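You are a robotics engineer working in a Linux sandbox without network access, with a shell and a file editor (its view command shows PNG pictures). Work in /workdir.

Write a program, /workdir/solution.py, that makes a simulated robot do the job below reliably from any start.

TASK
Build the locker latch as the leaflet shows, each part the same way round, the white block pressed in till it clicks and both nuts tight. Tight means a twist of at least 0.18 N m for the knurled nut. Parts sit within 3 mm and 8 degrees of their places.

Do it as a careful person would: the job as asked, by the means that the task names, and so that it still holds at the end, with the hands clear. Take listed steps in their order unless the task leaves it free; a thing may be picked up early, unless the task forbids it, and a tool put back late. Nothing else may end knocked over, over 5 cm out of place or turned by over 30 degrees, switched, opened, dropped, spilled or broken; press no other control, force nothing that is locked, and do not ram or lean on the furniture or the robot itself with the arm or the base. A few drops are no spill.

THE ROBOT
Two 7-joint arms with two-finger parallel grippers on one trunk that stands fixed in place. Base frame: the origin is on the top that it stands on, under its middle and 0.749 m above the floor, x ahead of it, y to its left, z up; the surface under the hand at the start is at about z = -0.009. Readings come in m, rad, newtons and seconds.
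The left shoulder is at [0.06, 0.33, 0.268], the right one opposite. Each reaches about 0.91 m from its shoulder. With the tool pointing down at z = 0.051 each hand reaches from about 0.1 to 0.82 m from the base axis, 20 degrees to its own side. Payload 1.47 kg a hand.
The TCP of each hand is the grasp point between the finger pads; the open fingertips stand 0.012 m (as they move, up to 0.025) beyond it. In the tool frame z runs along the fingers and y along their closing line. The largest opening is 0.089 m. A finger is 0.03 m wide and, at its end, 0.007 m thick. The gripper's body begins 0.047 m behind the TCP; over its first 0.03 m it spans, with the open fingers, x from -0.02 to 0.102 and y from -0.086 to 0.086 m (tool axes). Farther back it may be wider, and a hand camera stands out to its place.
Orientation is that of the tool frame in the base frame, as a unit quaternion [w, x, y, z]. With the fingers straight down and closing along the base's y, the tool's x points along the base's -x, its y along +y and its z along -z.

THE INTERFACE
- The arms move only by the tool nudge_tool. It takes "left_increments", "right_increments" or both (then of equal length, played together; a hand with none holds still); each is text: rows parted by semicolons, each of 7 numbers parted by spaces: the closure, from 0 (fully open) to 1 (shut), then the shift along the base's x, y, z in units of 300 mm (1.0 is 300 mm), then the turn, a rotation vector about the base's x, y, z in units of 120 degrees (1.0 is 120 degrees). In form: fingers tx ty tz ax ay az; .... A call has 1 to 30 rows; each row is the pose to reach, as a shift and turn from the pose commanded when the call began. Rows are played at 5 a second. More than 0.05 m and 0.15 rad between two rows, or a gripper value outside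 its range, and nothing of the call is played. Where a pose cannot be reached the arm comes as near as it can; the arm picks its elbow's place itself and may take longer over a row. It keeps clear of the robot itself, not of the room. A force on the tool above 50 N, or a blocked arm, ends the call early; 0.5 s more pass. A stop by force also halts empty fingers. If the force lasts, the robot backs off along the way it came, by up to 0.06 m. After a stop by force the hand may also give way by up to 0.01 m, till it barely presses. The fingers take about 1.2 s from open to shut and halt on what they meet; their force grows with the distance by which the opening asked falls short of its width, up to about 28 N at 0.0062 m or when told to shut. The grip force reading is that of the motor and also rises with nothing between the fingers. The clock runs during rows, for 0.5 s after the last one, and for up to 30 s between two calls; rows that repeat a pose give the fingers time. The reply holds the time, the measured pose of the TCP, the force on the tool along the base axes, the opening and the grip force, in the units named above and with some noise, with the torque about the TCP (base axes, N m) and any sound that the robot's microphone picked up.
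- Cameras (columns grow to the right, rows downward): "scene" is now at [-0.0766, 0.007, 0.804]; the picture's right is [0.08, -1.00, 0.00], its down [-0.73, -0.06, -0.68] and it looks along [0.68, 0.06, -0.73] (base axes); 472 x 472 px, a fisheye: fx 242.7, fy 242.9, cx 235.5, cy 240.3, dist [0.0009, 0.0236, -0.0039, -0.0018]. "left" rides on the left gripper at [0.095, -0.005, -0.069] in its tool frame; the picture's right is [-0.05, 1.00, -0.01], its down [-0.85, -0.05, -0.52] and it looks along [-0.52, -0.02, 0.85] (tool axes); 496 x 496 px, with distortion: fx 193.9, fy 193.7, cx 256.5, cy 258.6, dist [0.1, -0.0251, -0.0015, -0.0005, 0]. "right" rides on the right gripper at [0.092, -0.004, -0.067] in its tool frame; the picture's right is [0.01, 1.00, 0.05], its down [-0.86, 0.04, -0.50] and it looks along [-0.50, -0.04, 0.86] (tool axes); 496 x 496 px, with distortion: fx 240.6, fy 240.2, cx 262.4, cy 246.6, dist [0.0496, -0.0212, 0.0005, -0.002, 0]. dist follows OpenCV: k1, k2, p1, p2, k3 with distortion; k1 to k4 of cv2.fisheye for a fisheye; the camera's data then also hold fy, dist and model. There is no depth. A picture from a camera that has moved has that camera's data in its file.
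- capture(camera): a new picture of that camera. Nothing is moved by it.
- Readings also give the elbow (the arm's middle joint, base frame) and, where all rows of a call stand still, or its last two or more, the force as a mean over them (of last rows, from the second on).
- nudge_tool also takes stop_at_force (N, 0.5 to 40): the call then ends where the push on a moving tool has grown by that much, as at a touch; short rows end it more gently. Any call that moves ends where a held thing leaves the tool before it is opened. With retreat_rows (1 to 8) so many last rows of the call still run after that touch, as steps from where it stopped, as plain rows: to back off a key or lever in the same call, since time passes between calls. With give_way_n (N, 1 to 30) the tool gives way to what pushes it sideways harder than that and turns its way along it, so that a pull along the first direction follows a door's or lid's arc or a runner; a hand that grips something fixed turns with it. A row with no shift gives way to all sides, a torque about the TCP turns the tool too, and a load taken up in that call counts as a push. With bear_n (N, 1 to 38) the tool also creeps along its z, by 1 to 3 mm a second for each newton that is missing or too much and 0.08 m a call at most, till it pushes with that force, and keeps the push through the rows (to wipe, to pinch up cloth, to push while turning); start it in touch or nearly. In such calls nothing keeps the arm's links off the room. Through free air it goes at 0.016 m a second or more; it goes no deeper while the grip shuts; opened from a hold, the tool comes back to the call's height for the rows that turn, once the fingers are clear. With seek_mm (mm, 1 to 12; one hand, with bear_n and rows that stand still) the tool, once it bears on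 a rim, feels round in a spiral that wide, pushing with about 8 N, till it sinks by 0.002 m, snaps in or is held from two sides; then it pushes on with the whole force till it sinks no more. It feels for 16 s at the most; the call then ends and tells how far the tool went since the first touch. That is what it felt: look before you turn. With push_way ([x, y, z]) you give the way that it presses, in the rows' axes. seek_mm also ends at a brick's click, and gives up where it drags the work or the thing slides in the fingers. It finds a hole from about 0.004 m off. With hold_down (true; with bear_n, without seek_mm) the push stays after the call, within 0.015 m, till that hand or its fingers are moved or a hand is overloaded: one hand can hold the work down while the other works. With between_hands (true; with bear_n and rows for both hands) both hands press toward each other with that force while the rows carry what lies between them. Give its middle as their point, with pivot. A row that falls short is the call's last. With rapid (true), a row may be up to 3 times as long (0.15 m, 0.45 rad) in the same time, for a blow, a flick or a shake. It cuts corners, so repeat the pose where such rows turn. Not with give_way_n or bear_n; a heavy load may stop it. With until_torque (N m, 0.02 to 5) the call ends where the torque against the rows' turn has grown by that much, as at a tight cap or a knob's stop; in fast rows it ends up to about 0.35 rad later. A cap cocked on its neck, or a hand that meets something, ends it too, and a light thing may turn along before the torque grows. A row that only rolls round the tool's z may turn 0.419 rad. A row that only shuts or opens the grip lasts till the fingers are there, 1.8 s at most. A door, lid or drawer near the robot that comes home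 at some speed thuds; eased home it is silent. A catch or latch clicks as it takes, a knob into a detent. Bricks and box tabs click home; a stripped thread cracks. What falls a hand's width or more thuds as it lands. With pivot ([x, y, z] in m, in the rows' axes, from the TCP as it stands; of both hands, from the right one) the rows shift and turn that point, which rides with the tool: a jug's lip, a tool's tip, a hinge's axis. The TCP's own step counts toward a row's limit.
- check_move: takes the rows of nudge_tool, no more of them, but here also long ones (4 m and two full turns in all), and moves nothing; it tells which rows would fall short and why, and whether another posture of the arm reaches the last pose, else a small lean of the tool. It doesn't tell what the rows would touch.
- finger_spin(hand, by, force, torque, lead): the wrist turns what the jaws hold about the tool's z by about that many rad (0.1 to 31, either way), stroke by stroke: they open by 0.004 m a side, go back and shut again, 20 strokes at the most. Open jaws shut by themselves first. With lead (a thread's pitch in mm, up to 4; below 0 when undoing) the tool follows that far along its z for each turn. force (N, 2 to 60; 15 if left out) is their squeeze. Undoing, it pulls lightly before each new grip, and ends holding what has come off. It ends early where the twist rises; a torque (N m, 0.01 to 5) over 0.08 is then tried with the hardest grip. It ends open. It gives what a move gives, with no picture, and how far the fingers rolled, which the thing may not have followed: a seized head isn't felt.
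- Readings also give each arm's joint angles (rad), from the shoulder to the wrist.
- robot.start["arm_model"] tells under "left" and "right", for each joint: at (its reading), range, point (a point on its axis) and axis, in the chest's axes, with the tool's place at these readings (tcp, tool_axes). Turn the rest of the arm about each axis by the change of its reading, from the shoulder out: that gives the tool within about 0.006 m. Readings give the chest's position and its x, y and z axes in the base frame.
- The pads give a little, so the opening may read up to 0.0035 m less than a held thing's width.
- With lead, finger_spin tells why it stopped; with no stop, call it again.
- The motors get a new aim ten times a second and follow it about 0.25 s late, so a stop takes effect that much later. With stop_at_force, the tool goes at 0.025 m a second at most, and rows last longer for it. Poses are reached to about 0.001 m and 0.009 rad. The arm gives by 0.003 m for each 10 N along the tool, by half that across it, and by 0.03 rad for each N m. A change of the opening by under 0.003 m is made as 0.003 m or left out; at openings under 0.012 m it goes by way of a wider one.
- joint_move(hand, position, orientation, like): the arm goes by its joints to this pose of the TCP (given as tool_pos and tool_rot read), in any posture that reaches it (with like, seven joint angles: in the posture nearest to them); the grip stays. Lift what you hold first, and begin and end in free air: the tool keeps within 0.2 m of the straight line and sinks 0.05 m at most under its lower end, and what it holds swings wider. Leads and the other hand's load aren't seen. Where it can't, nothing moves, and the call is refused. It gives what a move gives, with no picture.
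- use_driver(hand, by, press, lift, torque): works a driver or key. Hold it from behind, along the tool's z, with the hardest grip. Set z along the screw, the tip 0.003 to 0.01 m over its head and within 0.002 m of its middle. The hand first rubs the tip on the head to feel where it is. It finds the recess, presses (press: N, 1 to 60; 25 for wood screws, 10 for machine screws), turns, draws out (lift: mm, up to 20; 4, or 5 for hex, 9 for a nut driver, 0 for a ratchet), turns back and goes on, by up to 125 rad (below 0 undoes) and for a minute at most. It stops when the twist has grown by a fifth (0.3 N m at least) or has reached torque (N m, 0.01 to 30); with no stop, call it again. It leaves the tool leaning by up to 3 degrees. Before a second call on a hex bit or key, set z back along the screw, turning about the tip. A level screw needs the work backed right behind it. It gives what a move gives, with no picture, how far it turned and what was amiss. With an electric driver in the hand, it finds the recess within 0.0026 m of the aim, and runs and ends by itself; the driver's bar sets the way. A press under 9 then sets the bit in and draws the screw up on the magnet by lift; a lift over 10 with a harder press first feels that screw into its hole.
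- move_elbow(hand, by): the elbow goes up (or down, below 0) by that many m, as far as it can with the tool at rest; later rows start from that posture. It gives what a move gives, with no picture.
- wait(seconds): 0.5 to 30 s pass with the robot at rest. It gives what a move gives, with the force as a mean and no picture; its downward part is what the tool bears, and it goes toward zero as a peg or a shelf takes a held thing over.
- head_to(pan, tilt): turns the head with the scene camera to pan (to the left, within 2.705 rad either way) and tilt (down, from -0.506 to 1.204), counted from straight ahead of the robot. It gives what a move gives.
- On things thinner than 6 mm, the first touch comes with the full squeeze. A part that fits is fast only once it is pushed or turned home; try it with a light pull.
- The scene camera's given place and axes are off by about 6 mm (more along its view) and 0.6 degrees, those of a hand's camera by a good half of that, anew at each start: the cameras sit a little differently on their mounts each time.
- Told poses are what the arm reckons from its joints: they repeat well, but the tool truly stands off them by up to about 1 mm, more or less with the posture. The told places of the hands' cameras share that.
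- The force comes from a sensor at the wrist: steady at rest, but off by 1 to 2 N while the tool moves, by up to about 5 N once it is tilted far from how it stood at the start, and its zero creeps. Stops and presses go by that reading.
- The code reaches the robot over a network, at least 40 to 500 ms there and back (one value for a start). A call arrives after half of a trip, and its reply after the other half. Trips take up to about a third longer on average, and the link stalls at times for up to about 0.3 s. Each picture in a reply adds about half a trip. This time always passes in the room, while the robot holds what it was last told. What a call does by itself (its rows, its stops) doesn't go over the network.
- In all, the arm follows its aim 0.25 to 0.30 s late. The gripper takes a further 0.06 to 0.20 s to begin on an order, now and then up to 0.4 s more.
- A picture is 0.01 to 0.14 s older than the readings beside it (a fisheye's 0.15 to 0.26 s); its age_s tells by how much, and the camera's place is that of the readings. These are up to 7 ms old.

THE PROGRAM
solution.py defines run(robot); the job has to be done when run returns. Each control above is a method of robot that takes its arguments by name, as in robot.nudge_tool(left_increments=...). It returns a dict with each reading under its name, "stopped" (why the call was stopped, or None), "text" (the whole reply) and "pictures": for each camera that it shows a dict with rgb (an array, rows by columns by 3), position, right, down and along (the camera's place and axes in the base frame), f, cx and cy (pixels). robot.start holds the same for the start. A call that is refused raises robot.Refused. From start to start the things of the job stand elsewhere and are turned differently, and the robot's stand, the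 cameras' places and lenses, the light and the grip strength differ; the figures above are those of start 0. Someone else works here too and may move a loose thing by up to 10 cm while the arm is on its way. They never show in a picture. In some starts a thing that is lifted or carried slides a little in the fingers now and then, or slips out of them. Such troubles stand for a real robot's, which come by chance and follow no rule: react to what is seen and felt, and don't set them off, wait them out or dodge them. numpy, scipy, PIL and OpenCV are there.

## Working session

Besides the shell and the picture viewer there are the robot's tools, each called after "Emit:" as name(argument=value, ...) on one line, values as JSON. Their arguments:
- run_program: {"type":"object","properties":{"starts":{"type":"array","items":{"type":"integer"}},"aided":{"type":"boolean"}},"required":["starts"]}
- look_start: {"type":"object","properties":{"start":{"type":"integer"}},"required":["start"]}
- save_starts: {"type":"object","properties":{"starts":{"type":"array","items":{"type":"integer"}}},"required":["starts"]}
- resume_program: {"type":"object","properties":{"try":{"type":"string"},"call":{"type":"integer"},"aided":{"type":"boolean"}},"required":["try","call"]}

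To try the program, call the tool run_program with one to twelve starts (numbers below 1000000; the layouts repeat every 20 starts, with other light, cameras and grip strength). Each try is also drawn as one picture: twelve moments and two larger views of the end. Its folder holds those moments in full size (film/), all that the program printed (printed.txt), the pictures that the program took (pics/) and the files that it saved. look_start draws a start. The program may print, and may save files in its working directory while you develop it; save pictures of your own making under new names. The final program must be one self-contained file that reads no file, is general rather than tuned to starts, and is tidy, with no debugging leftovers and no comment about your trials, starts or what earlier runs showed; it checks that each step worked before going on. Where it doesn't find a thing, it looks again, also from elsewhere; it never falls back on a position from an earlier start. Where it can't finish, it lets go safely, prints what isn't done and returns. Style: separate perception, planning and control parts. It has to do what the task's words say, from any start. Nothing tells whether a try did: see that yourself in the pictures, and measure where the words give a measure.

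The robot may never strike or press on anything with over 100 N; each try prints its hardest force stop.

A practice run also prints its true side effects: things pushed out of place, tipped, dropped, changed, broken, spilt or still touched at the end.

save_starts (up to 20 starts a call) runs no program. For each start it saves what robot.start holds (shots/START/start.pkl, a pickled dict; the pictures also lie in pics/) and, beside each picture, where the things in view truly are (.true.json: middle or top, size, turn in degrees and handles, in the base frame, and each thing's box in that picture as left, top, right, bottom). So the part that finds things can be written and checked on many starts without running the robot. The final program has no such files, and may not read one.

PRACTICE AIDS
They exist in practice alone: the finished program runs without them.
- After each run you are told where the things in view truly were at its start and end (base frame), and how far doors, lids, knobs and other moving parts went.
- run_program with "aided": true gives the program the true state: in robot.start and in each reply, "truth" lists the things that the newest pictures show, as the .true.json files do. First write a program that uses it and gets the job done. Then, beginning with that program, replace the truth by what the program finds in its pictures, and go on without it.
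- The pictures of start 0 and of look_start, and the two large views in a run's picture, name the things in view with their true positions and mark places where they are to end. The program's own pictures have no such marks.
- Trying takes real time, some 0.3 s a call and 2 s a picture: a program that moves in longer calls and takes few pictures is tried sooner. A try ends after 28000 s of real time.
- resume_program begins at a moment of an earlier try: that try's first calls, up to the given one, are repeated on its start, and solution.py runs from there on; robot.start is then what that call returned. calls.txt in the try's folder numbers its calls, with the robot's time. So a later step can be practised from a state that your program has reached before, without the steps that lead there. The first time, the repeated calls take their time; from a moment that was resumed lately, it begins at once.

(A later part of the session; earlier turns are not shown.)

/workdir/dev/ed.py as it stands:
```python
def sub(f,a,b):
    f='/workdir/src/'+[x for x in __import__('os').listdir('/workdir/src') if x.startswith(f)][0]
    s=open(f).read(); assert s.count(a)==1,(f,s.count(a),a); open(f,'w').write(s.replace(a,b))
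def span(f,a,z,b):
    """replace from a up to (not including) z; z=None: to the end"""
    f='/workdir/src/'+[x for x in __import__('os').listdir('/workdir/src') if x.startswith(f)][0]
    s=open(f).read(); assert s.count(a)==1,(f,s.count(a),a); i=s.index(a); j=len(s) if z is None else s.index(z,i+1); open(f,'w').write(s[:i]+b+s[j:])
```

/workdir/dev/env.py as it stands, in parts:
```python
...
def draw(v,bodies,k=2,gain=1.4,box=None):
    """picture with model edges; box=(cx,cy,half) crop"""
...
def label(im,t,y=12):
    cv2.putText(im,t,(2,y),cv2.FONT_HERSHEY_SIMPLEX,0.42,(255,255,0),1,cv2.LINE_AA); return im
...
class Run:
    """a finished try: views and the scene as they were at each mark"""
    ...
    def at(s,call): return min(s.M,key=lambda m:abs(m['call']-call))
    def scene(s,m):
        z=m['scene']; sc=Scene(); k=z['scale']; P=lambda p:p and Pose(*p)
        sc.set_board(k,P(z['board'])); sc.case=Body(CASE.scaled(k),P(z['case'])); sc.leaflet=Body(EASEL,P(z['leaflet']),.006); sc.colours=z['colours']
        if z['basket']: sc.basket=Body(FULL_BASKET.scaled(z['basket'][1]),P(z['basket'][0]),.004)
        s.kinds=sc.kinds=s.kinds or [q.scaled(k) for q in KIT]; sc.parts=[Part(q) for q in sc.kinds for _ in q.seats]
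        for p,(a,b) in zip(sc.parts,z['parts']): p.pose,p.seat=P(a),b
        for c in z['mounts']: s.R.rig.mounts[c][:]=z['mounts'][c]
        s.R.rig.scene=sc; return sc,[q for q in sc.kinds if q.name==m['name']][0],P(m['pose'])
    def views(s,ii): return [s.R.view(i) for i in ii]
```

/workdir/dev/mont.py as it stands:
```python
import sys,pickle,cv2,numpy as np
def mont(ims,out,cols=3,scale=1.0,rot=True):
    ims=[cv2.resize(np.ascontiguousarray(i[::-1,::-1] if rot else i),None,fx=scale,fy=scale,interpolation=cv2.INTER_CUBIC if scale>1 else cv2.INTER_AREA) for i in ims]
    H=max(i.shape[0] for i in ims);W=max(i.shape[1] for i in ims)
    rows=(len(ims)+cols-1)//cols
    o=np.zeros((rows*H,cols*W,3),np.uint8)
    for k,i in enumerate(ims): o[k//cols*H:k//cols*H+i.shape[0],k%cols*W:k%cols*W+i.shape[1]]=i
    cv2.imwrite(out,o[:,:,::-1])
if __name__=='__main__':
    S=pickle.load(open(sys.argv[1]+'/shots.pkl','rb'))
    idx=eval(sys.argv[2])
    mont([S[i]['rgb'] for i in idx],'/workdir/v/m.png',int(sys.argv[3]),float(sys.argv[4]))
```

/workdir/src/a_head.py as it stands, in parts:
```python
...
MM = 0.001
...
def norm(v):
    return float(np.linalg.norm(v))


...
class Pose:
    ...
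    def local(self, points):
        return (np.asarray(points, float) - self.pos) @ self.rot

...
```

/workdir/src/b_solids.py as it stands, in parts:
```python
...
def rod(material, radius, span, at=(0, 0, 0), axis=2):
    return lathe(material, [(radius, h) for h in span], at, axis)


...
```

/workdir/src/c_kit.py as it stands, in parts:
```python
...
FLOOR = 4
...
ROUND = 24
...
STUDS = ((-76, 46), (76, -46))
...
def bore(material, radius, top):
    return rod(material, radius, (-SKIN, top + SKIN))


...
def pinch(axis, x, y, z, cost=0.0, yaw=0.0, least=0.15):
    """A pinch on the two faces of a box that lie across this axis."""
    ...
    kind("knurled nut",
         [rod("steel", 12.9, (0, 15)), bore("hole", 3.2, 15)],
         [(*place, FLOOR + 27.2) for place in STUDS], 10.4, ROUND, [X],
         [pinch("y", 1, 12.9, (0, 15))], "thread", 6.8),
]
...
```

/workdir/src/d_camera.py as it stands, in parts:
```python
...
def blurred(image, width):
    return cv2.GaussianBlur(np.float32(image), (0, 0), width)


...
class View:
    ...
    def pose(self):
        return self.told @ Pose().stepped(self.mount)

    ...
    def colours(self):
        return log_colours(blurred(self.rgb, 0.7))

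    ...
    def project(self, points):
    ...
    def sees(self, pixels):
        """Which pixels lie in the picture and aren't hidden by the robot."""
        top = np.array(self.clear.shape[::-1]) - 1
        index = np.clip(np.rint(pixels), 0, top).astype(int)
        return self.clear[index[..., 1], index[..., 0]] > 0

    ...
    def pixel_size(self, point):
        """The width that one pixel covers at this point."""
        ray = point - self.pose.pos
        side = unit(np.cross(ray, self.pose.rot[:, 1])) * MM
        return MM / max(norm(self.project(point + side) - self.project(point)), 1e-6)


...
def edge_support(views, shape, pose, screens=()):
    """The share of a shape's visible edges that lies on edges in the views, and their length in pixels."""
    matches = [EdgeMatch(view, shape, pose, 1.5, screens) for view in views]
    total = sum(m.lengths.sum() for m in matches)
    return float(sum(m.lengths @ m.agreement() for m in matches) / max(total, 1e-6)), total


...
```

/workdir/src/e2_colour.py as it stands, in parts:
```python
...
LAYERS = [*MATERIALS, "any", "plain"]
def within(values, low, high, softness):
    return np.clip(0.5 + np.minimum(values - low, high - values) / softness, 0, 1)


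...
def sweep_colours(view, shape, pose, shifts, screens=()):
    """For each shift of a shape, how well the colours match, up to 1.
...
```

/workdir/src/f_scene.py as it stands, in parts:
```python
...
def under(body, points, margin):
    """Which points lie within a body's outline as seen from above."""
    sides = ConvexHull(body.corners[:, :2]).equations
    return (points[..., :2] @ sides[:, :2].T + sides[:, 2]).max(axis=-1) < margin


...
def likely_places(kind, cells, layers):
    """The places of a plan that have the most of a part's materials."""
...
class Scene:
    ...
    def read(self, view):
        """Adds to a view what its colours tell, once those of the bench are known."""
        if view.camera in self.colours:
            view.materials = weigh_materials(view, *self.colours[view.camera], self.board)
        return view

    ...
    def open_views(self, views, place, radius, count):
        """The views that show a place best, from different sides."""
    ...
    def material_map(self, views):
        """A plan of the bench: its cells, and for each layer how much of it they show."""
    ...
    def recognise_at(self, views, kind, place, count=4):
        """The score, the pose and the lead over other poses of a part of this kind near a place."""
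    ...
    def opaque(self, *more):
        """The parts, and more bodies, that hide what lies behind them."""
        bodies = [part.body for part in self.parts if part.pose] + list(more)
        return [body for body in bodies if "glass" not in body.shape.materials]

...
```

View /workdir/v/a.png

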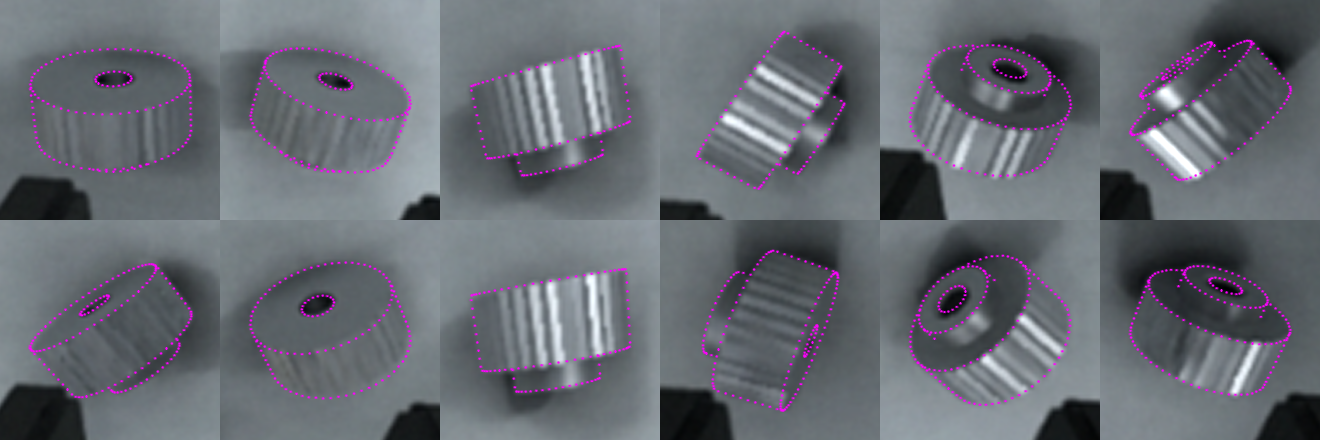

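```bash
cd /workdir; export OMP_NUM_THREADS=1 OPENBLAS_NUM_THREADS=1; cp -r src old/src_run27; cat > dev/t_seen.py <<'E'
"""t_seen.py run:start from to x,y,z half [max]: all shots that show a point"""
exec(open('/workdir/dev/env.py').read())
d,a,b,P,h=sys.argv[1:6]; r=Run(d); r.scene(r.M[-1]); P=np.array(P.split(','),float)*MM; N=int(os.environ.get('N',130)); ims=[]
for i in range(int(a),min(int(b),len(r.S))):
    v=r.views([i])[0]
    if v.pose.local(P[None])[0,2]>0 and v.sees(v.project(P[None]))[0]: ims.append(label(draw(v,[],N,1.5,(*v.project(P[None])[0],float(h)*MM/v.pixel_size(P))),f's{v.i} {v.tag} {v.pixel_size(P)*1000:.1f}'))
mont(ims[:int((sys.argv[6:] or [30])[0])],'/workdir/v/a.png',min(len(ims),1330//N),1,False)
E
python3 dev/t_seen.py 27:435 158 241 283,-147,19 40; cat src/h_grips.py
```

```text
# =============================================================================
# Planning: where to look from
# =============================================================================

EYE = np.array([0.093, 0.0, -0.068])
GAZE = np.array([-0.51, 0.0, 0.86])


def eye_pose(place, distance, heading, tilt, lean, aside=0.0):
    """The tool pose whose camera sees a place from this far off, leaning toward its heading."""
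    rot = tool_axes(heading, tilt)
    way = unit(UP + flat(heading) * np.tan(lean) + rot[:, 1] * np.tan(aside))
    return Pose(rot, place + way * distance - rot @ EYE)


def hidden_share(tool, place, furniture):
    """How much of the ground round a place is out of the picture or behind something."""
    points, eye = place + 0.02 * BALL * [1, 1, 0], tool(EYE)
    hidden = [body.hides(eye + 0.04 * unit(place - eye), points) for body in (gripper(tool, WIDEST), *furniture)]
    return np.any([unit(points - eye) @ tool.rot @ GAZE < np.cos(43 * DEG), *hidden], axis=0).mean()


def viewpoint(space, furniture, place, distance, angles, seen, wish, insistence, tilts):
    """The cost and the tool pose of the easiest clear view of a place that is unlike those seen.

    It has one of the angles and tilts, and a heading near to the wish.
    """
    options = []
    for swing, (rank, tilt), angle in itertools.product(np.arange(-180, 180, 20) * DEG, enumerate(tilts), angles):
        tool = eye_pose(place, distance, wish + swing, tilt * DEG, *np.multiply(angle, DEG))
        sameness = sum(max(0.55 - angle_between(tool(EYE) - place, view.pose.pos - place), 0) for view in seen)
        options.append((insistence * abs(swing) + 0.25 * rank + 5 * sameness + 0.5 * (angle[0] < 0), tool))
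    best = np.inf, None
    for cost, wanted in cheapest(options):
        tool = space.lifted_clear(wanted) if cost < best[0] else None
        if tool and (hidden := hidden_share(tool, place, furniture)) < 0.5:
            cost += 15 * (tool.pos[2] - wanted.pos[2]) + 4 * hidden
            if cost < best[0]:
                best = cheapest([best, (cost + space.approach(tool)[0], tool)])[0]
    return best


# =============================================================================
# Planning: grips
# =============================================================================

HOVER = 0.03
RELEASE_PLAY = 0.005
FINGER_ROOM = 1.3 * MM
STRADDLE = 0.0165  # an opening that clears a bush and still meets a lever
# How far short of lying flat, and how high over the ground, a part may be let go where the fingers are in the way.
RELEASES = ((0, 0), (0.15, 0), (0.35, 0), (0.15, 3 * MM), (0.15, 6 * MM))


@dataclass(eq=False)
class Transfer:
    """Taking a part at one pose and putting it at another.

    `hold` is the tool in the part's frame, `way` roughly the tool's poses between the two.
    The fingers come with this `opening` and close to this `width`.
    """
    cost: float
    hand: str = None
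    opening: float = None
    width: float = None
    hold: Pose = None
    pick: Pose = None
    place: Pose = None
    way: list = None


def way_out(tool):
    """The direction in which open fingers leave a part: between upward and back along them."""
    across = tool.rot[:, 1]
    return unit(unit(UP - across * across[2]) - tool.rot[:, 2])


def backed_off(tool, by=HOVER):
    return tool.shifted(way_out(tool) * by)


def holds_along(kind, pinch, rot, ups, lifts):
    """The holds on a pinch with these tool axes, firmest first, each with its cost.

    With each of the `ups` pointing up and the part lifted so far, the hand stays above the ground.
    """
    spots = grid(1, 1, 0.125).reshape(-1, 3)[:, [0, 2, 1]] * [pinch.half[0], 0, pinch.half[1]]
    spots = spots @ pinch.frame.rot.T @ rot
    first, last = spots[:, 2].min(), spots[:, 2].max()
    depths = np.arange(min(last + MM, first + 0.026), first + min(last - first, 4 * MM) / 1.5, -1.2 * MM)
    aside, depth = (values.reshape(-1, 1) for values in np.meshgrid(np.arange(-9, 10) * 1.5 * MM, depths))
    share = ((np.abs(spots[:, 0] - aside) < 13 * MM) & (spots[:, 2] < depth - 0.5 * MM)).mean(axis=1)
    tools = pinch.frame.pos + np.c_[aside, 0 * aside, depth - finger_reach(pinch.width)] @ rot.T
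    usable = share > pinch.least
    hand = gripper(Pose(rot), pinch.width + RELEASE_PLAY).corners
    for up, lift in zip(ups, lifts):
        usable &= tools @ up + (hand @ up).min() + lift > (kind.shape.corners @ up).min() + FINGER_ROOM
    costs = 2.5 * (1 - np.sqrt(share)) + 20 * np.abs(aside[:, 0])
    order = [i for i in np.argsort(costs) if usable[i]]
    if kind.turns == ROUND and abs(ups[0][2]) > 0.9:  # turning the hand makes room as well as shifting it would
        order = [i for k, i in enumerate(order) if depth[i] not in depth[order[:k]]]
    return [(costs[i], Pose(rot, tools[i])) for i in order]


def hold_families(kind, pose, up, slant, lift):
    """Yields the ways to set the fingers on a part so that it can be put down with `up` upward.

    Each is a least cost, the pinch's width, its holds, and the twins of the pose that it is for.
    As the part is put down, the hand is tilted by no more than the slant.
    """
    alike = {}
    for twin in kind.twins(pose):
        alike.setdefault(tuple(np.rint(twin.rot[2] * 8)), []).append(twin)
    for twins, pinch, sign, angle in itertools.product(alike.values(), kind.pinches, (1, -1), range(0, 360, 5)):
        rot = pinch.frame.rot @ turn([0, angle * DEG, 0]) @ np.diag([sign, sign, 1])
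        ups = np.array([twins[0].rot[2], up])
        tilts, rolls = np.arccos(np.clip(-ups @ rot[:, 2], -1, 1)), np.abs(ups @ rot[:, 1])
        if tilts.max() < 68 * DEG and rolls.max() < 0.75 and tilts[1] < slant:
            holds = holds_along(kind, pinch, rot, ups, (0, lift))
            base = pinch.cost + 0.5 * tilts @ tilts + 2 * rolls.sum() + (2 if slant < 1 and tilts[1] > DEG else 0)
            if holds:
                yield base + holds[0][0], pinch.width, [(base + cost, hold) for cost, hold in holds], twins


class Planner:
    """Chooses the hand, the grip and the place for moving a part.

    It avoids what the earlier transfers of the part have tried in vain.
    The open fingers have this much play round the part.
    """

    def __init__(self, scene, part, spaces, tools, busy, earlier, play):
        self.scene, self.kind, self.pose = scene, part.kind, part.pose
        self.spaces, self.tools, self.busy, self.play = spaces, tools, busy, play
        self.failed = [old for old in earlier if norm(old.pick.pos - part.pose.pos) < 0.03]
        self.was_moved = any(norm(old.place.pos - part.pose.pos) < 0.03 for old in earlier)
        self.obstacles = [body for body in scene.obstacles() if body.pose is not part.pose]

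    def to_seat(self, seat):
        slant = DEG if self.kind.fastening == "thread" else 16 * DEG
        places = self.kind.twins(self.scene.seat_pose(self.kind, seat).raised(self.kind.drop))
        return self.transfer(places, UP, slant)

    def press(self, seat):
        """The hand, the opening and the last tool pose for pressing the part home with the fingertips."""
        opening = STRADDLE if self.kind.fastening == "press" else 0.0
        tcp = self.scene.seat_pose(self.kind, seat).pos + UP * (self.kind.shape.size[2] + finger_reach(opening))
        options = []
        for (hand, space), heading in itertools.product(self.spaces.items(), np.arange(0, 360, 30) * DEG):
            tool = Pose(tool_axes(self.scene.case.pose.yaw + heading), tcp)
            cost = space.approach(tool.raised(HOVER), [tool])[0] + (hand != self.busy)
            cost += 0.1 * abs(wrap(heading_of(tool) - heading_of(self.tools[hand])))
            options.append((cost - Space(None, self.obstacles, opening).room(tool, 4 * MM) / MM, hand, opening, tool))
        return cheapest(options)[0][1:]

    def to_free_spot(self):
        """A transfer to open ground that leaves the part upright, unless another way up is much easier."""
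        spots, options, best = self.free_spots(), [], (np.inf, None)
        for up in self.kind.rests:
            now = max((twin.rot[2] for twin in self.kind.twins(self.pose)), key=lambda old: round(old @ up, 2))
            options.append(((1 - up[2]) * (9 if self.was_moved and now @ up > 0.9 else 3), now, up))
        for surcharge, now, up in cheapest(options):
            if surcharge + 1.5 < best[0] and (transfer := self.turned_over(now, up, spots)):
                best = cheapest([best, (surcharge + transfer.cost, transfer)])[0]
        return best[1]

    def turned_over(self, now, up, spots):
        """A transfer to one of the spots that puts the part's direction `up` upward instead of `now`; or None."""
        for spot, (short, lift) in itertools.product(spots, RELEASES):
            nearly = unit(up + short * now)
            places = [self.kind.resting(nearly, yaw, spot + UP * lift) for yaw in np.arange(0, 360, 30) * DEG]
            if transfer := self.transfer(places, nearly, np.pi, lift):
                return transfer
        return None

    def free_spots(self, count=3):
        """Places on the board with the most room round them, best where both hands reach."""
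        board = self.scene.board
        spots = board.pose(grid(*board.shape.size[:2] / 2 - 0.035, 0.01).reshape(-1, 3)
                           + board.shape.middle * [1, 1, 0])
        things = [body for body in self.obstacles if body not in (board, self.scene.table)]
        room = np.min([body.distances(spots + UP * height, 0.075) for body in things
                       for height in (5 * MM, 10 * MM)], axis=0)
        worth = np.where(under(self.scene.case, spots, 0) | (room < self.kind.shape.radius + 0.01), -1, room)
        for space in self.spaces.values():
            reach = np.linalg.norm((spots - space.linkage.shoulder)[:, :2], axis=1)
            worth -= 0.25 * np.maximum(np.abs(reach - 0.45) - 0.13, 0)
        chosen = []
        while len(chosen) < count and worth.max() > -0.5:
            chosen.append(spots[worth.argmax()])
            worth[np.linalg.norm(spots - chosen[-1], axis=1) < 0.1] = -1
        return chosen

    def aside(self, pose):
        """Places on open ground for the part, turned as it is at this pose."""
        body = Body(self.kind.shape, pose)
        return [pose.shifted(spot - np.r_[body.middle[:2], body.corners[:, 2].min()]) for spot in self.free_spots()]

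    def has_room(self, tool, opening):
        """Whether the hand has room at a pose and on its way out of it."""
        space, hover = Space(None, self.obstacles, opening), backed_off(tool)
        poses = tool, hover, backed_off(tool, HOVER / 2), hover.raised(HOVER), hover.raised(2 * HOVER)
        return tool.rot[2, 2] < -0.3 and all(space.room(pose, 0.005) > FINGER_ROOM for pose in poses)

    def fits(self, hold, width):
        """Whether the fingers miss the rest of the part, even if they are set a little off."""
        body = Body(self.kind.shape, Pose())
        return all(gripper(hold @ Pose(pos=(off, 0, MM)), width + 0.3 * MM).gap(body, MM) > 0 for off in (-MM, MM))

    @staticmethod
    def easiest(hold, poses, heading, judge):
        """The least effort for holding the part at one of these poses, that pose and its way."""
        best = np.inf, None, None
        for cost, pose in cheapest((0.1 * abs(wrap(heading_of(pose @ hold) - heading)), pose) for pose in poses):
            if cost + 0.25 < best[0]:
                effort, way = judge(pose @ hold)
                best = cheapest([best, (cost + effort, pose, way)])[0]
        return best

    def arrival(self, hand, tool):
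        """The cost and the posture for setting a hand's fingers at this pose."""
        effort, posture = self.spaces[hand].approach(backed_off(tool), [tool])
        for old in self.failed:
            alike = max(0.6 - norm((old.pick @ old.hold).step_to(tool)[3:]), 0)
            effort += 0.5 + 5 * alike if hand == old.hand else alike
        return effort - 60 * min(gripper(tool, 0.04).gap(body, 0.015) - 0.015 for body in ROBOT_STAND), posture

    def transfer(self, places, up, slant, lift=0.0):
        """The best transfer to one of these places, where the part's direction `up` is upward; or None."""
        best = Transfer(16)
        for least, width, holds, twins in cheapest(hold_families(self.kind, self.pose, up, slant, lift))[:80]:
            if least + 0.3 > best.cost:
                break
            for cost, hold, picks, roomy in self.clear_hold(width, holds, twins, places):
                for hand, space in self.spaces.items():
                    first, pick, posture = self.easiest(hold, picks, heading_of(self.tools[hand]),
                                                        lambda tool: self.arrival(hand, tool))
                    first += cost + 0.4 * (hand != self.busy)
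                    if first < best.cost:
                        second, place, way = self.easiest(hold, roomy, heading_of(pick @ hold),
                                                          lambda tool: space.carry(pick @ hold, posture, tool))
                        if first + second < best.cost:
                            best = Transfer(first + second, hand, width + self.play, width, hold, pick, place, way)
        return best if best.hand else None

    def clear_hold(self, width, holds, twins, places):
        """Yields the firmest of the holds that has room at both ends, with the poses where it has."""
        space = Space(None, self.obstacles, width)
        twins = [twin for twin in twins if space.room(backed_off(twin @ holds[0][1]), MM) > -0.008]
        for cost, hold in holds if twins else ():
            if self.fits(hold, width):
                picks = [twin for twin in twins if self.has_room(twin @ hold, width + self.play)]
                roomy = picks and [place for place in places if self.has_room(place @ hold, width + RELEASE_PLAY)]
                if roomy:
                    yield cost, hold, picks, roomy
                    return
```

View /workdir/v/a.png

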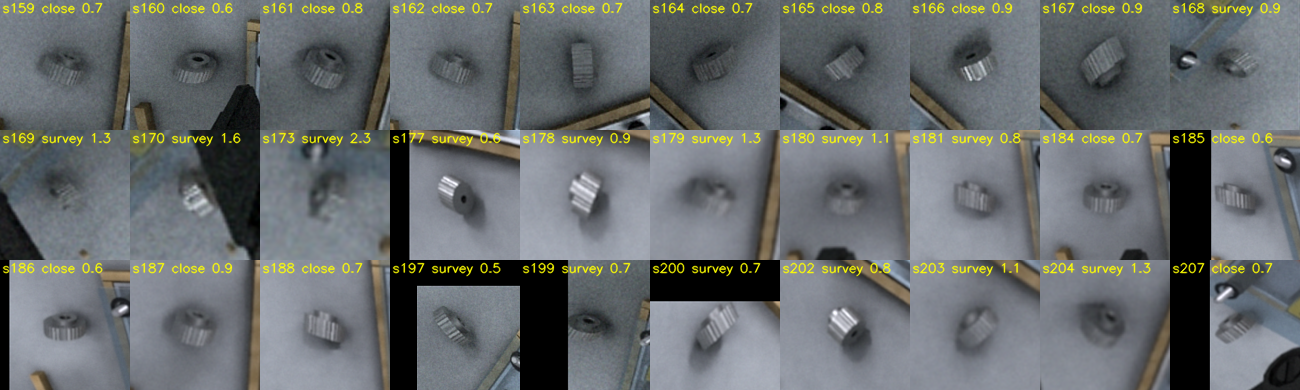

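```bash
cd /workdir; export OMP_NUM_THREADS=1 OPENBLAS_NUM_THREADS=1; python3 - <<'E'
exec(open('/workdir/dev/ed.py').read())
sub('c_','''[rod("steel", 12.9, (0, 15)), bore("hole", 3.2, 15)],
         [(*place, FLOOR + 27.2) for place in STUDS], 10.4, ROUND, [X],
         [pinch("y", 1, 12.9, (0, 15))]''','''[rod("steel", 12.9, (4, 15)), rod("steel", 7.5, (0, 4)), bore("hole", 3.2, 15)],
         [(*place, FLOOR + 27.2) for place in STUDS], 10.4, ROUND, [X, -Z],
         [pinch("y", 1, 12.9, (4, 15))]''')
E
cat > dev/t_nut2.py <<'E'
exec(open('/workdir/dev/env.py').read())
def parts(V,k,pose):
    share,length=edge_support(V,k.shape,pose); usual=sum(10*k.shape.radius/v.pixel_size(pose(k.shape.middle)) for v in V)
    return 'share %.2f len %.2f'%(share,length/usual),np.array([sweep_colours(v,k.shape,pose,np.zeros((1,3)))[0] for v in V])
for d,c,P,groups in (('27:425',1008,(442,102,19),[range(197,200),range(200,203),range(203,206),range(209,224),range(224,230),range(230,233)]),
                   ('27:435',848,(283,-147,19),[range(159,162),range(162,165),range(165,168),range(168,183),range(183,189),range(192,207)])):
    r=Run(d); sc,k,_=r.scene(r.at(c)); P=np.array(P)*MM
    for g in groups:
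        V=r.views(g); cells,layers=sc.material_map(V)
        taken=np.any([under(b,cells,6*MM) for b in sc.opaque(sc.case)],axis=0)
        L=likely_places(k,cells,layers*np.where(taken,.1,1)); D=np.linalg.norm((L-P)[:,:2],axis=1)
        s,p,lead=sc.recognise_at(V,k,P)
        print(d,g,V[0].tag,'rank',[(int(i),int(D[i]*1000)) for i in np.flatnonzero(D<.02)],'of',len(L),'score %.2f lead %.2f'%(s,lead),p and (p(k.shape.middle)-P)*1000,p and p.rot[:,2],*(parts(sc.open_views(V,P,k.shape.radius,4),k,p) if p else ()))
E
python3 dev/t_nut2.py; sed -n 1,95p src/d_camera.py
```

```text
27:425 range(197, 200) close rank [(9, 8)] of 16 score 0.43 lead 0.00 [ 0.    0.   -0.29] [-1.  0.  0.] share 0.45 len 0.83 [0.08 0.1  0.18]
27:425 range(200, 203) close rank [(8, 8)] of 16 score 0.40 lead 0.00 [ 0.    0.   -0.29] [-1.  0.  0.] share 0.53 len 0.77 [0.01 0.03 0.08]
27:425 range(203, 206) close rank [(8, 10)] of 16 score 0.33 lead 0.00 [ 0.   -9.14 -0.29] [-0.17  0.98  0.  ] share 0.29 len 0.78 [ 0.    0.14 -0.15]
27:425 range(209, 224) survey rank [] of 16 score 0.34 lead 0.00 [ 0.    0.   -0.29] [-1.  0.  0.] share 0.63 len 0.70 [ 0.09  0.02 -0.13  0.21]
27:425 range(224, 230) close rank [(0, 8)] of 16 score 0.76 lead 0.31 [-0.15  0.09 -0.5 ] [-1.   -0.01 -0.  ] share 0.69 len 0.86 [0.2  0.21 0.16 0.05]
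27:425 range(230, 233) close rank [(3, 8)] of 16 score 0.70 lead 0.29 [ 0.45 -0.24 -0.41] [-1.   -0.01  0.  ] share 0.64 len 0.77 [0.08 0.18 0.21]
27:435 range(159, 162) close rank [(0, 7)] of 16 score 0.40 lead 0.00 [ 2.3   2.3  -0.64] [-1.  0.  0.] share 0.34 len 0.84 [0.21 0.06 0.08]
27:435 range(162, 165) close rank [(9, 8)] of 16 score 0.33 lead 0.00 [ 2.3   2.3  -0.64] [-0.77  0.64  0.  ] share 0.32 len 0.78 [ 0.1   0.1  -0.12]
27:435 range(165, 168) close rank [(11, 12)] of 16 score 0.36 lead 0.00 [ 0.   -2.3  -0.64] [ 0.94 -0.34  0.  ] share 0.37 len 0.79 [ 0.15 -0.    0.17]
27:435 range(168, 183) survey rank [] of 16 score 0.45 lead 0.00 [ 0.    2.3  -0.64] [ 0.94 -0.34  0.  ] share 0.36 len 0.75 [ 0.22 -0.    0.12 -0.08]
27:435 range(183, 189) close rank [(9, 4)] of 16 score 0.42 lead 0.00 [ 2.3   2.3  -0.64] [-0.77  0.64  0.  ] share 0.24 len 0.82 [ 0.04 -0.02  0.01 -0.03]
27:435 range(192, 207) survey rank [(15, 6)] of 16 score 0.40 lead 0.00 [ 0.    0.   -0.64] [ 1. -0.  0.] share 0.39 len 0.77 [ 0.04  0.21 -0.05 -0.11]


# =============================================================================
# Perception: cameras
# =============================================================================

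def sample(image, pixels):
    """Bilinear samples of an image at an array of (column, row) places."""
    places = np.asarray(pixels, np.float32).reshape(-1, 2)
    count, width = len(places), 1024
    padded = np.zeros((count // width + 1, width, 2), np.float32)
    padded.reshape(-1, 2)[:count] = places
    values = cv2.remap(image, padded, None, cv2.INTER_LINEAR, borderMode=cv2.BORDER_REPLICATE)
    values = values.reshape((-1,) + image.shape[2:])[:count]
    return np.float32(values).reshape(np.shape(pixels)[:-1] + image.shape[2:])


def blurred(image, width):
    return cv2.GaussianBlur(np.float32(image), (0, 0), width)


def log_colours(rgb):
    """Log brightness, red against green and yellow against blue.

    A shadow moves only the first; a colour cast adds a constant to each.
    """
    mix = np.array([[1 / 3, 1, 0.5], [1 / 3, -1, 0.5], [1 / 3, 0, -1]], np.float32)
    return np.log(np.asarray(rgb, np.float32) + 12) @ mix


class View:
    """One picture with its camera.

    `mount` is the camera's true place in the frame of its told one. All views
    of a camera share it, so a better calibration reaches older pictures too.
    """

    def __init__(self, camera, picture, mount, robot_hulls):
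        self.camera, self.materials = camera, None
        self.rgb = np.asarray(picture["rgb"], np.uint8)
        self.focal = np.array([picture["f"], picture.get("fy", picture["f"])], float)
        self.centre = np.array([picture["cx"], picture["cy"]], float)
        self.fisheye = picture.get("model") == "fisheye"
        self.dist = np.array(picture.get("dist", np.zeros(5)), float)
        u, _, vt = np.linalg.svd(np.array([picture[k] for k in ("right", "down", "along")]).T)
        self.told = Pose(u @ vt, picture["position"])
        self.mount = mount
        self.robot_hulls, self.grains = robot_hulls, {}

    @property
    def pose(self):
        return self.told @ Pose().stepped(self.mount)

    @property
    def colours(self):
        return log_colours(blurred(self.rgb, 0.7))

    def grain(self, blur, pixels):
        """The edges at these pixels as double-angle vectors, each as long as the edge is sure."""
        if blur not in self.grains:
            colours = log_colours(blurred(self.rgb, blur) + 12) * np.float32([1, 0.7, 0.8])
            gx, gy = (cv2.Sobel(colours, -1, *order, scale=blur / 8) for order in ((1, 0), (0, 1)))
            double = np.dstack([(gx * gx - gy * gy).sum(axis=2), (2 * gx * gy).sum(axis=2)])
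            power = np.linalg.norm(double, axis=2)
            noise = 12 * np.median(power[self.clear > 0]) + 0.012 ** 2
            self.grains[blur] = np.uint8(double * (127 * self.clear / (power + noise))[..., None] + 128.5)
        return (sample(self.grains[blur], pixels) - 128) / 127

    def project(self, points):
        local = self.pose.local(points)
        if self.fisheye:
            radius = np.hypot(local[..., 0], local[..., 1]) + 1e-12
            angle = np.arctan2(radius, local[..., 2])
            bent = angle * np.polyval(np.r_[self.dist[3::-1], 1], np.minimum(angle, 1.4) ** 2)
            return local[..., :2] * (bent / radius)[..., None] * self.focal + self.centre
        k1, k2, p1, p2, k3 = self.dist
        ahead = np.maximum(local[..., 2], 1e-3)
        x, y = local[..., 0] / ahead, local[..., 1] / ahead
        r2 = x * x + y * y
        inside = r2 < 3.5
        r2 = np.minimum(r2, 3.5)
        gain = 1 + r2 * (k1 + r2 * (k2 + r2 * k3))
        bent = np.stack([x * gain + inside * (2 * p1 * x * y + p2 * (r2 + 2 * x * x)),
                         y * gain + inside * (2 * p2 * x * y + p1 * (r2 + 2 * y * y))], axis=-1)
        return bent * self.focal + self.centre

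    def sees(self, pixels):
        """Which pixels lie in the picture and aren't hidden by the robot."""
        top = np.array(self.clear.shape[::-1]) - 1
        index = np.clip(np.rint(pixels), 0, top).astype(int)
        return self.clear[index[..., 1], index[..., 0]] > 0

    def colours_at(self, points):
        pixels = self.project(points)
        return sample(self.colours, pixels)[self.sees(pixels)]
```

```bash
cd /workdir; export OMP_NUM_THREADS=1 OPENBLAS_NUM_THREADS=1; cat > dev/t_nut3.py <<'E'
exec(open('/workdir/dev/env.py').read())
rows=[[],[],[],[],[]]; N=110
for d,c,P,g in (('27:425',1008,(442,102,19),[197,199,201,230,233]),('27:435',848,(283,-147,19),[159,163,164,167,180,184]),('27:425',1008,(231,-176,14),[183])):
    r=Run(d); sc,k,_=r.scene(r.at(c)); P=np.array(P)*MM
    for v in r.views(g):
        box=(*v.project(P[None])[0],35*MM/v.pixel_size(P))
        def show(x):
            w=copy.copy(v); w.rgb=np.uint8(np.clip(np.dstack([x]*3),0,1)*255); return draw(w,[],N,1,box)
        b=v.colours[...,0]; ppm=MM*v.focal[0]/max(v.pose.pos[2]-sc.board.pose.pos[2],.08)
        rows[0].append(draw(v,[],N,1.5,box))
        rows[1].append(show(v.materials[LAYERS.index('steel')]/100))
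        fine=np.abs(b-blurred(b,1.2)); e=blurred(fine,1.5); m=np.median(e[v.clear>0])
        rows[2].append(show(within(e,2*m+.004,9,m+.004)))
        e2=cv2.morphologyEx(e,cv2.MORPH_OPEN,np.ones((int(2.5*ppm)*2+1,)*2)); m2=np.median(e2[v.clear>0])
        rows[3].append(show(within(e2,1.6*m2+.003,9,m2+.003)))
        n=int(14*ppm)*2+1; dd=cv2.morphologyEx(blurred(b,1),cv2.MORPH_BLACKHAT,cv2.getStructuringElement(cv2.MORPH_ELLIPSE,(n+6,n+6)))
        rows[4].append(show(within(dd,.15,9,.15)))
        print(v.i,v.cam,'%.2f %.4f %.4f'%(ppm,m,m2))
mont(sum(rows,[]),'/workdir/v/a.png',12,1,False)
E
python3 dev/t_nut3.py
```

```text
197 right 1.71 0.0024 0.0018
199 right 1.39 0.0023 0.0019
201 right 1.71 0.0033 0.0028
230 right 1.73 0.0021 0.0016
233 right 1.72 0.0030 0.0024
159 left 1.11 0.0082 0.0075
163 left 1.26 0.0079 0.0068
164 left 1.26 0.0090 0.0078
167 left 0.85 0.0082 0.0075
180 right 0.85 0.0030 0.0027
184 right 1.16 0.0028 0.0025
183 right 1.79 0.0021 0.0017
```

View /workdir/v/a.png

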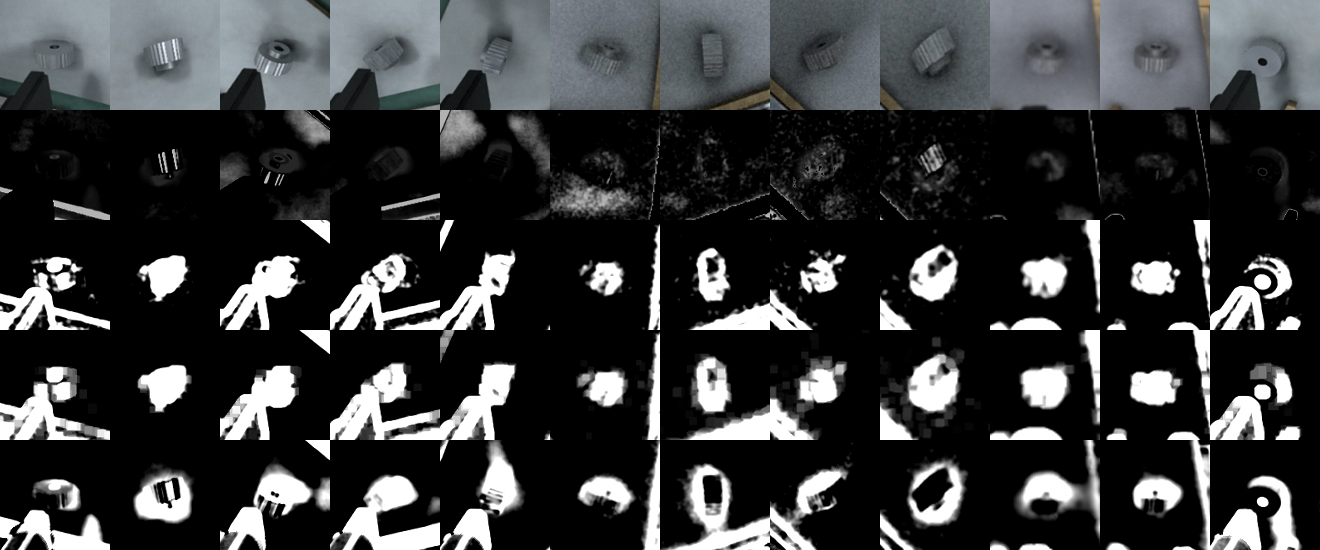

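```bash
cd /workdir; export OMP_NUM_THREADS=1 OPENBLAS_NUM_THREADS=1; cat dev/t_way.py dev/t_find.py; sed -n 1,60p dev/devhead.py; ls runs | tail -50 | tr '\n' ' '; df -h /workdir | tail -1
```

```text
"""inspections against the truth"""
exec(open('/workdir/dev/env.py').read())
K={q.name:q.scaled(.96) for q in KIT}; tilts={}
for d in sorted(sum((glob.glob('/workdir/runs/%03d_*'%int(a)) for a in sys.argv[1:]),[])):
    r=Run(d); first=set()
    for m in r.M:
        if m['what']!='inspect' or m['values'][0]<.6: continue
        k=K[m['name']]; p=Pose(*m['pose']); c=p(k.shape.middle); T=[t for t in truths([r.S[i] for i in m['shots']][::-1]) if t['name']==k.name]
        if not T: continue
        t=min(T,key=lambda t:norm(c-t['centre'])); tilt=angle_between(p.rot[:,2],UP)/DEG; dy=abs(wrap((p.yaw-t['yaw']*DEG)*min(k.turns,2)))/DEG if k.turns<5 and abs(p.rot[2,0])<.7 else 0
        if k.name in('spacer','knurled nut'): tilt=min(tilt,180-tilt); t['tilt']=min(t['tilt'],180-t['tilt'])
        if k.name not in first: tilts.setdefault(k.name,Counter())[int(round(t['tilt']/30)*30)]+=1; first.add(k.name)
        bad=abs(tilt-t['tilt'])>10 or dy>20
        if bad or m['values'][1]<.06: print(d[14:],m['call'],k.name,'WRONG' if bad else '','%.2f %.3f'%m['values'],len(m['shots']),'tilt %.0f/%d dy %.0f'%(tilt,t['tilt'],dy),p.rot[2].round(1))
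for n in tilts: print(n,dict(tilts[n]))
exec(open('/workdir/dev/env.py').read())
cv2.setNumThreads(1)
LOG=[]
def note(*a): LOG.append(a)
ims=[]
for n in map(int,sys.argv[2:]):
    V,k,C,T=calibrated(n); B,P=true_parts(n,k); TT={u['name']:u for u in T}; LOG.clear()
    sc=Scene(); sc.locate(C); sc.find_leaflet(V[:1],(.2,.06),6*MM,.03); sc.measure(V,k,C); sc.find_leaflet(V[1:],(.02,.02),4*MM,.006)
    for v in V: sc.read(v)
    t=time.time(); sc.find_basket(V); b=TT['returns basket']; t1=time.time(); sc.find_parts(V[1:])
    print(n,'basket err',(B.rot.T@(sc.basket.pose.pos-b['centre'])*1000)[:2],round(sc.basket.pose.yaw/DEG-b['yaw'],1),round((sc.basket.shape.size[0]-b['size'][0])*500,1),[round(float(a[-1]),2) for a in LOG if a[0]=='basket'],'times %.1f %.1f'%(t1-t,time.time()-t1))
    for q in KIT:
        sco=[round(float(a[3]),2) for a in LOG if len(a)==5 and isinstance(a[1],str) and a[1]==q.name]; r=[]
        for q2,p,tl in P:
            if q2.name!=q.name: continue
            c=[(norm(p(q2.shape.middle)-x.body.middle),x) for x in sc.parts if x.kind.name==q.name and x.pose]
            if not c: r.append('MISSING'); continue
            d,x=min(c,key=lambda a:a[0]); a=q2.turn_between(p,x.pose)/DEG if q.turns<5 else angle_between(p.rot[:,2],x.pose.rot[:,2])/DEG
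            if q.name in('spacer','knurled nut'): a=min(a,180-a)
            if d>2.5*MM or a>4 or 5<tl<85:
                r.append('err %.1f %.0f tilt %d/%d'%(d*1000,a,angle_between(x.pose.rot[:,2],UP)/DEG,tl))
                for v in sc.open_views(V[1:],x.body.middle,0.02,2): ims.append(label(around(v,x.body,200,1.6,pad=1.6),f'{n} {q.name}'))
        lead=[round(float(a[4]),2) for a in LOG if len(a)==5 and isinstance(a[1],str) and a[1]==q.name and a[3]>.55]
        if r or min(lead+[1])<0.05 or (sorted(sco)[::-1]+[0,0])[len(q.seats)-1]<1.0 or (sorted(sco)[::-1]+[0,0,0])[len(q.seats)]>0.55: print('    ',q.name,[(i,x) for i,x in enumerate(sco) if x>.4],lead,r)
    for a in LOG:
        if len(a)==5 and isinstance(a[1],str) and a[3]>0.7 and min(norm((p(q2.shape.middle)*1000-a[2])[:2]) for q2,p,_ in P)>25:
            q=[x.kind for x in sc.parts if x.kind.name==a[1]][0]; s_,p,_=sc.recognise_at(V[1:],q,a[2]/1000); b=Body(q.shape,p)
            for v in sc.open_views(V[1:],b.middle,0.02,1): ims.append(label(around(v,b,200,1.6,pad=2.6),f'FALSE {n} {q.name[:6]} {s_:.2f}'))
if ims: mont(ims,f'/workdir/v/{sys.argv[1]}.png',8,1,False)

import pickle as _pk, time as _time, traceback as _tb
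_LOG = open("log.txt", "w"); _SHOTS = open("shots.pkl", "wb"); _ST = {"calls": 0, "shots": 0, "t": 0, "tag": "", "t0": _time.time()}
np.set_printoptions(precision=2, suppress=True, linewidth=200)
def note(*a):
    print("[%d c%d s%d r%d]" % (_ST["t"], _ST["calls"], _ST["shots"], _time.time() - _ST["t0"]), *[("%.4g" % x if isinstance(x, float) else x) for x in a], file=_LOG); _LOG.flush()
def tag(t): _ST["tag"] = t
def trace(control, arguments, reply):
    _ST["calls"] += 1; _ST["t"] = reply.get("t", _ST["t"])
    known = ("_tool_pos", "_tool_rot", "_force", "_wrist_torque", "_opening", "joint angles", "_elbow", "chest position", "chest axes", "head pan, tilt", "pictures", "truth", "text", "mean force", "tool's z of", "every row is in reach", "taken")
    extra = {k: v for k, v in reply.items() if k != "t" and not k.endswith(known) and v is not None}
    if extra or control not in ("nudge_tool", "capture", "check_move", "wait"):
        note("   >", control, {k: (np.round(v, 2) if isinstance(v, list) else v) for k, v in arguments.items() if "increments" not in k and k not in ("orientation", "like")}, str(extra).replace("the force on the tool changed by as much as was asked; the commanded pose now lies on the row's line, as far along as the tool got", "force")[:420])
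def keep(camera, picture, state):
    p = dict(picture); p["cam"] = camera; p["tag"] = _ST["tag"]; p["call"] = _ST["calls"]
    p["st"] = {k: v for k, v in state.items() if k not in ("pictures", "text")}
    _pk.dump(p, _SHOTS); _SHOTS.flush(); _ST["shots"] += 1
_MARKS = open("marks.pkl", "wb")
def _pp(p): return None if p is None else (p.rot, p.pos)
def mark(scene, what, kind, pose, count, *values):
    name = [k.name for k in scene.kinds if k.shape is kind.shape][0]
    state = dict(scale=scene.board.shape.size[0] / 0.78, board=_pp(scene.board.pose), case=_pp(scene.case.pose), leaflet=_pp(scene.leaflet.pose), colours=scene.colours,
                 basket=scene.basket and (_pp(scene.basket.pose), scene.basket.shape.size[0] / 0.176), parts=[(_pp(p.pose), p.seat) for p in scene.parts], mounts=_ST.get("mounts"))
    _pk.dump(dict(what=what, name=name, pose=_pp(pose), shots=list(range(_ST["shots"] - count, _ST["shots"])), values=values, call=_ST["calls"], scene=state), _MARKS); _MARKS.flush()
020_start0 020_start12 020_start13 020_start3 020_start4 020_start5 020_start7 020_start8 021_start8 022_start300 022_start301 022_start303 022_start304 022_start305 022_start306 022_start307 022_start309 022_start312 022_start313 022_start315 022_start319 023_start320 023_start321 023_start323 023_start324 023_start325 023_start326 023_start327 023_start332 023_start333 024_start402 024_start408 024_start409 024_start410 024_start411 024_start414 024_start416 024_start417 024_start419 025_start417 026_start417 027_start418 027_start420 027_start421 027_start423 027_start425 027_start427 027_start428 027_start435 027_start437 /dev/vda        252G   11G   71G  14% /
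```

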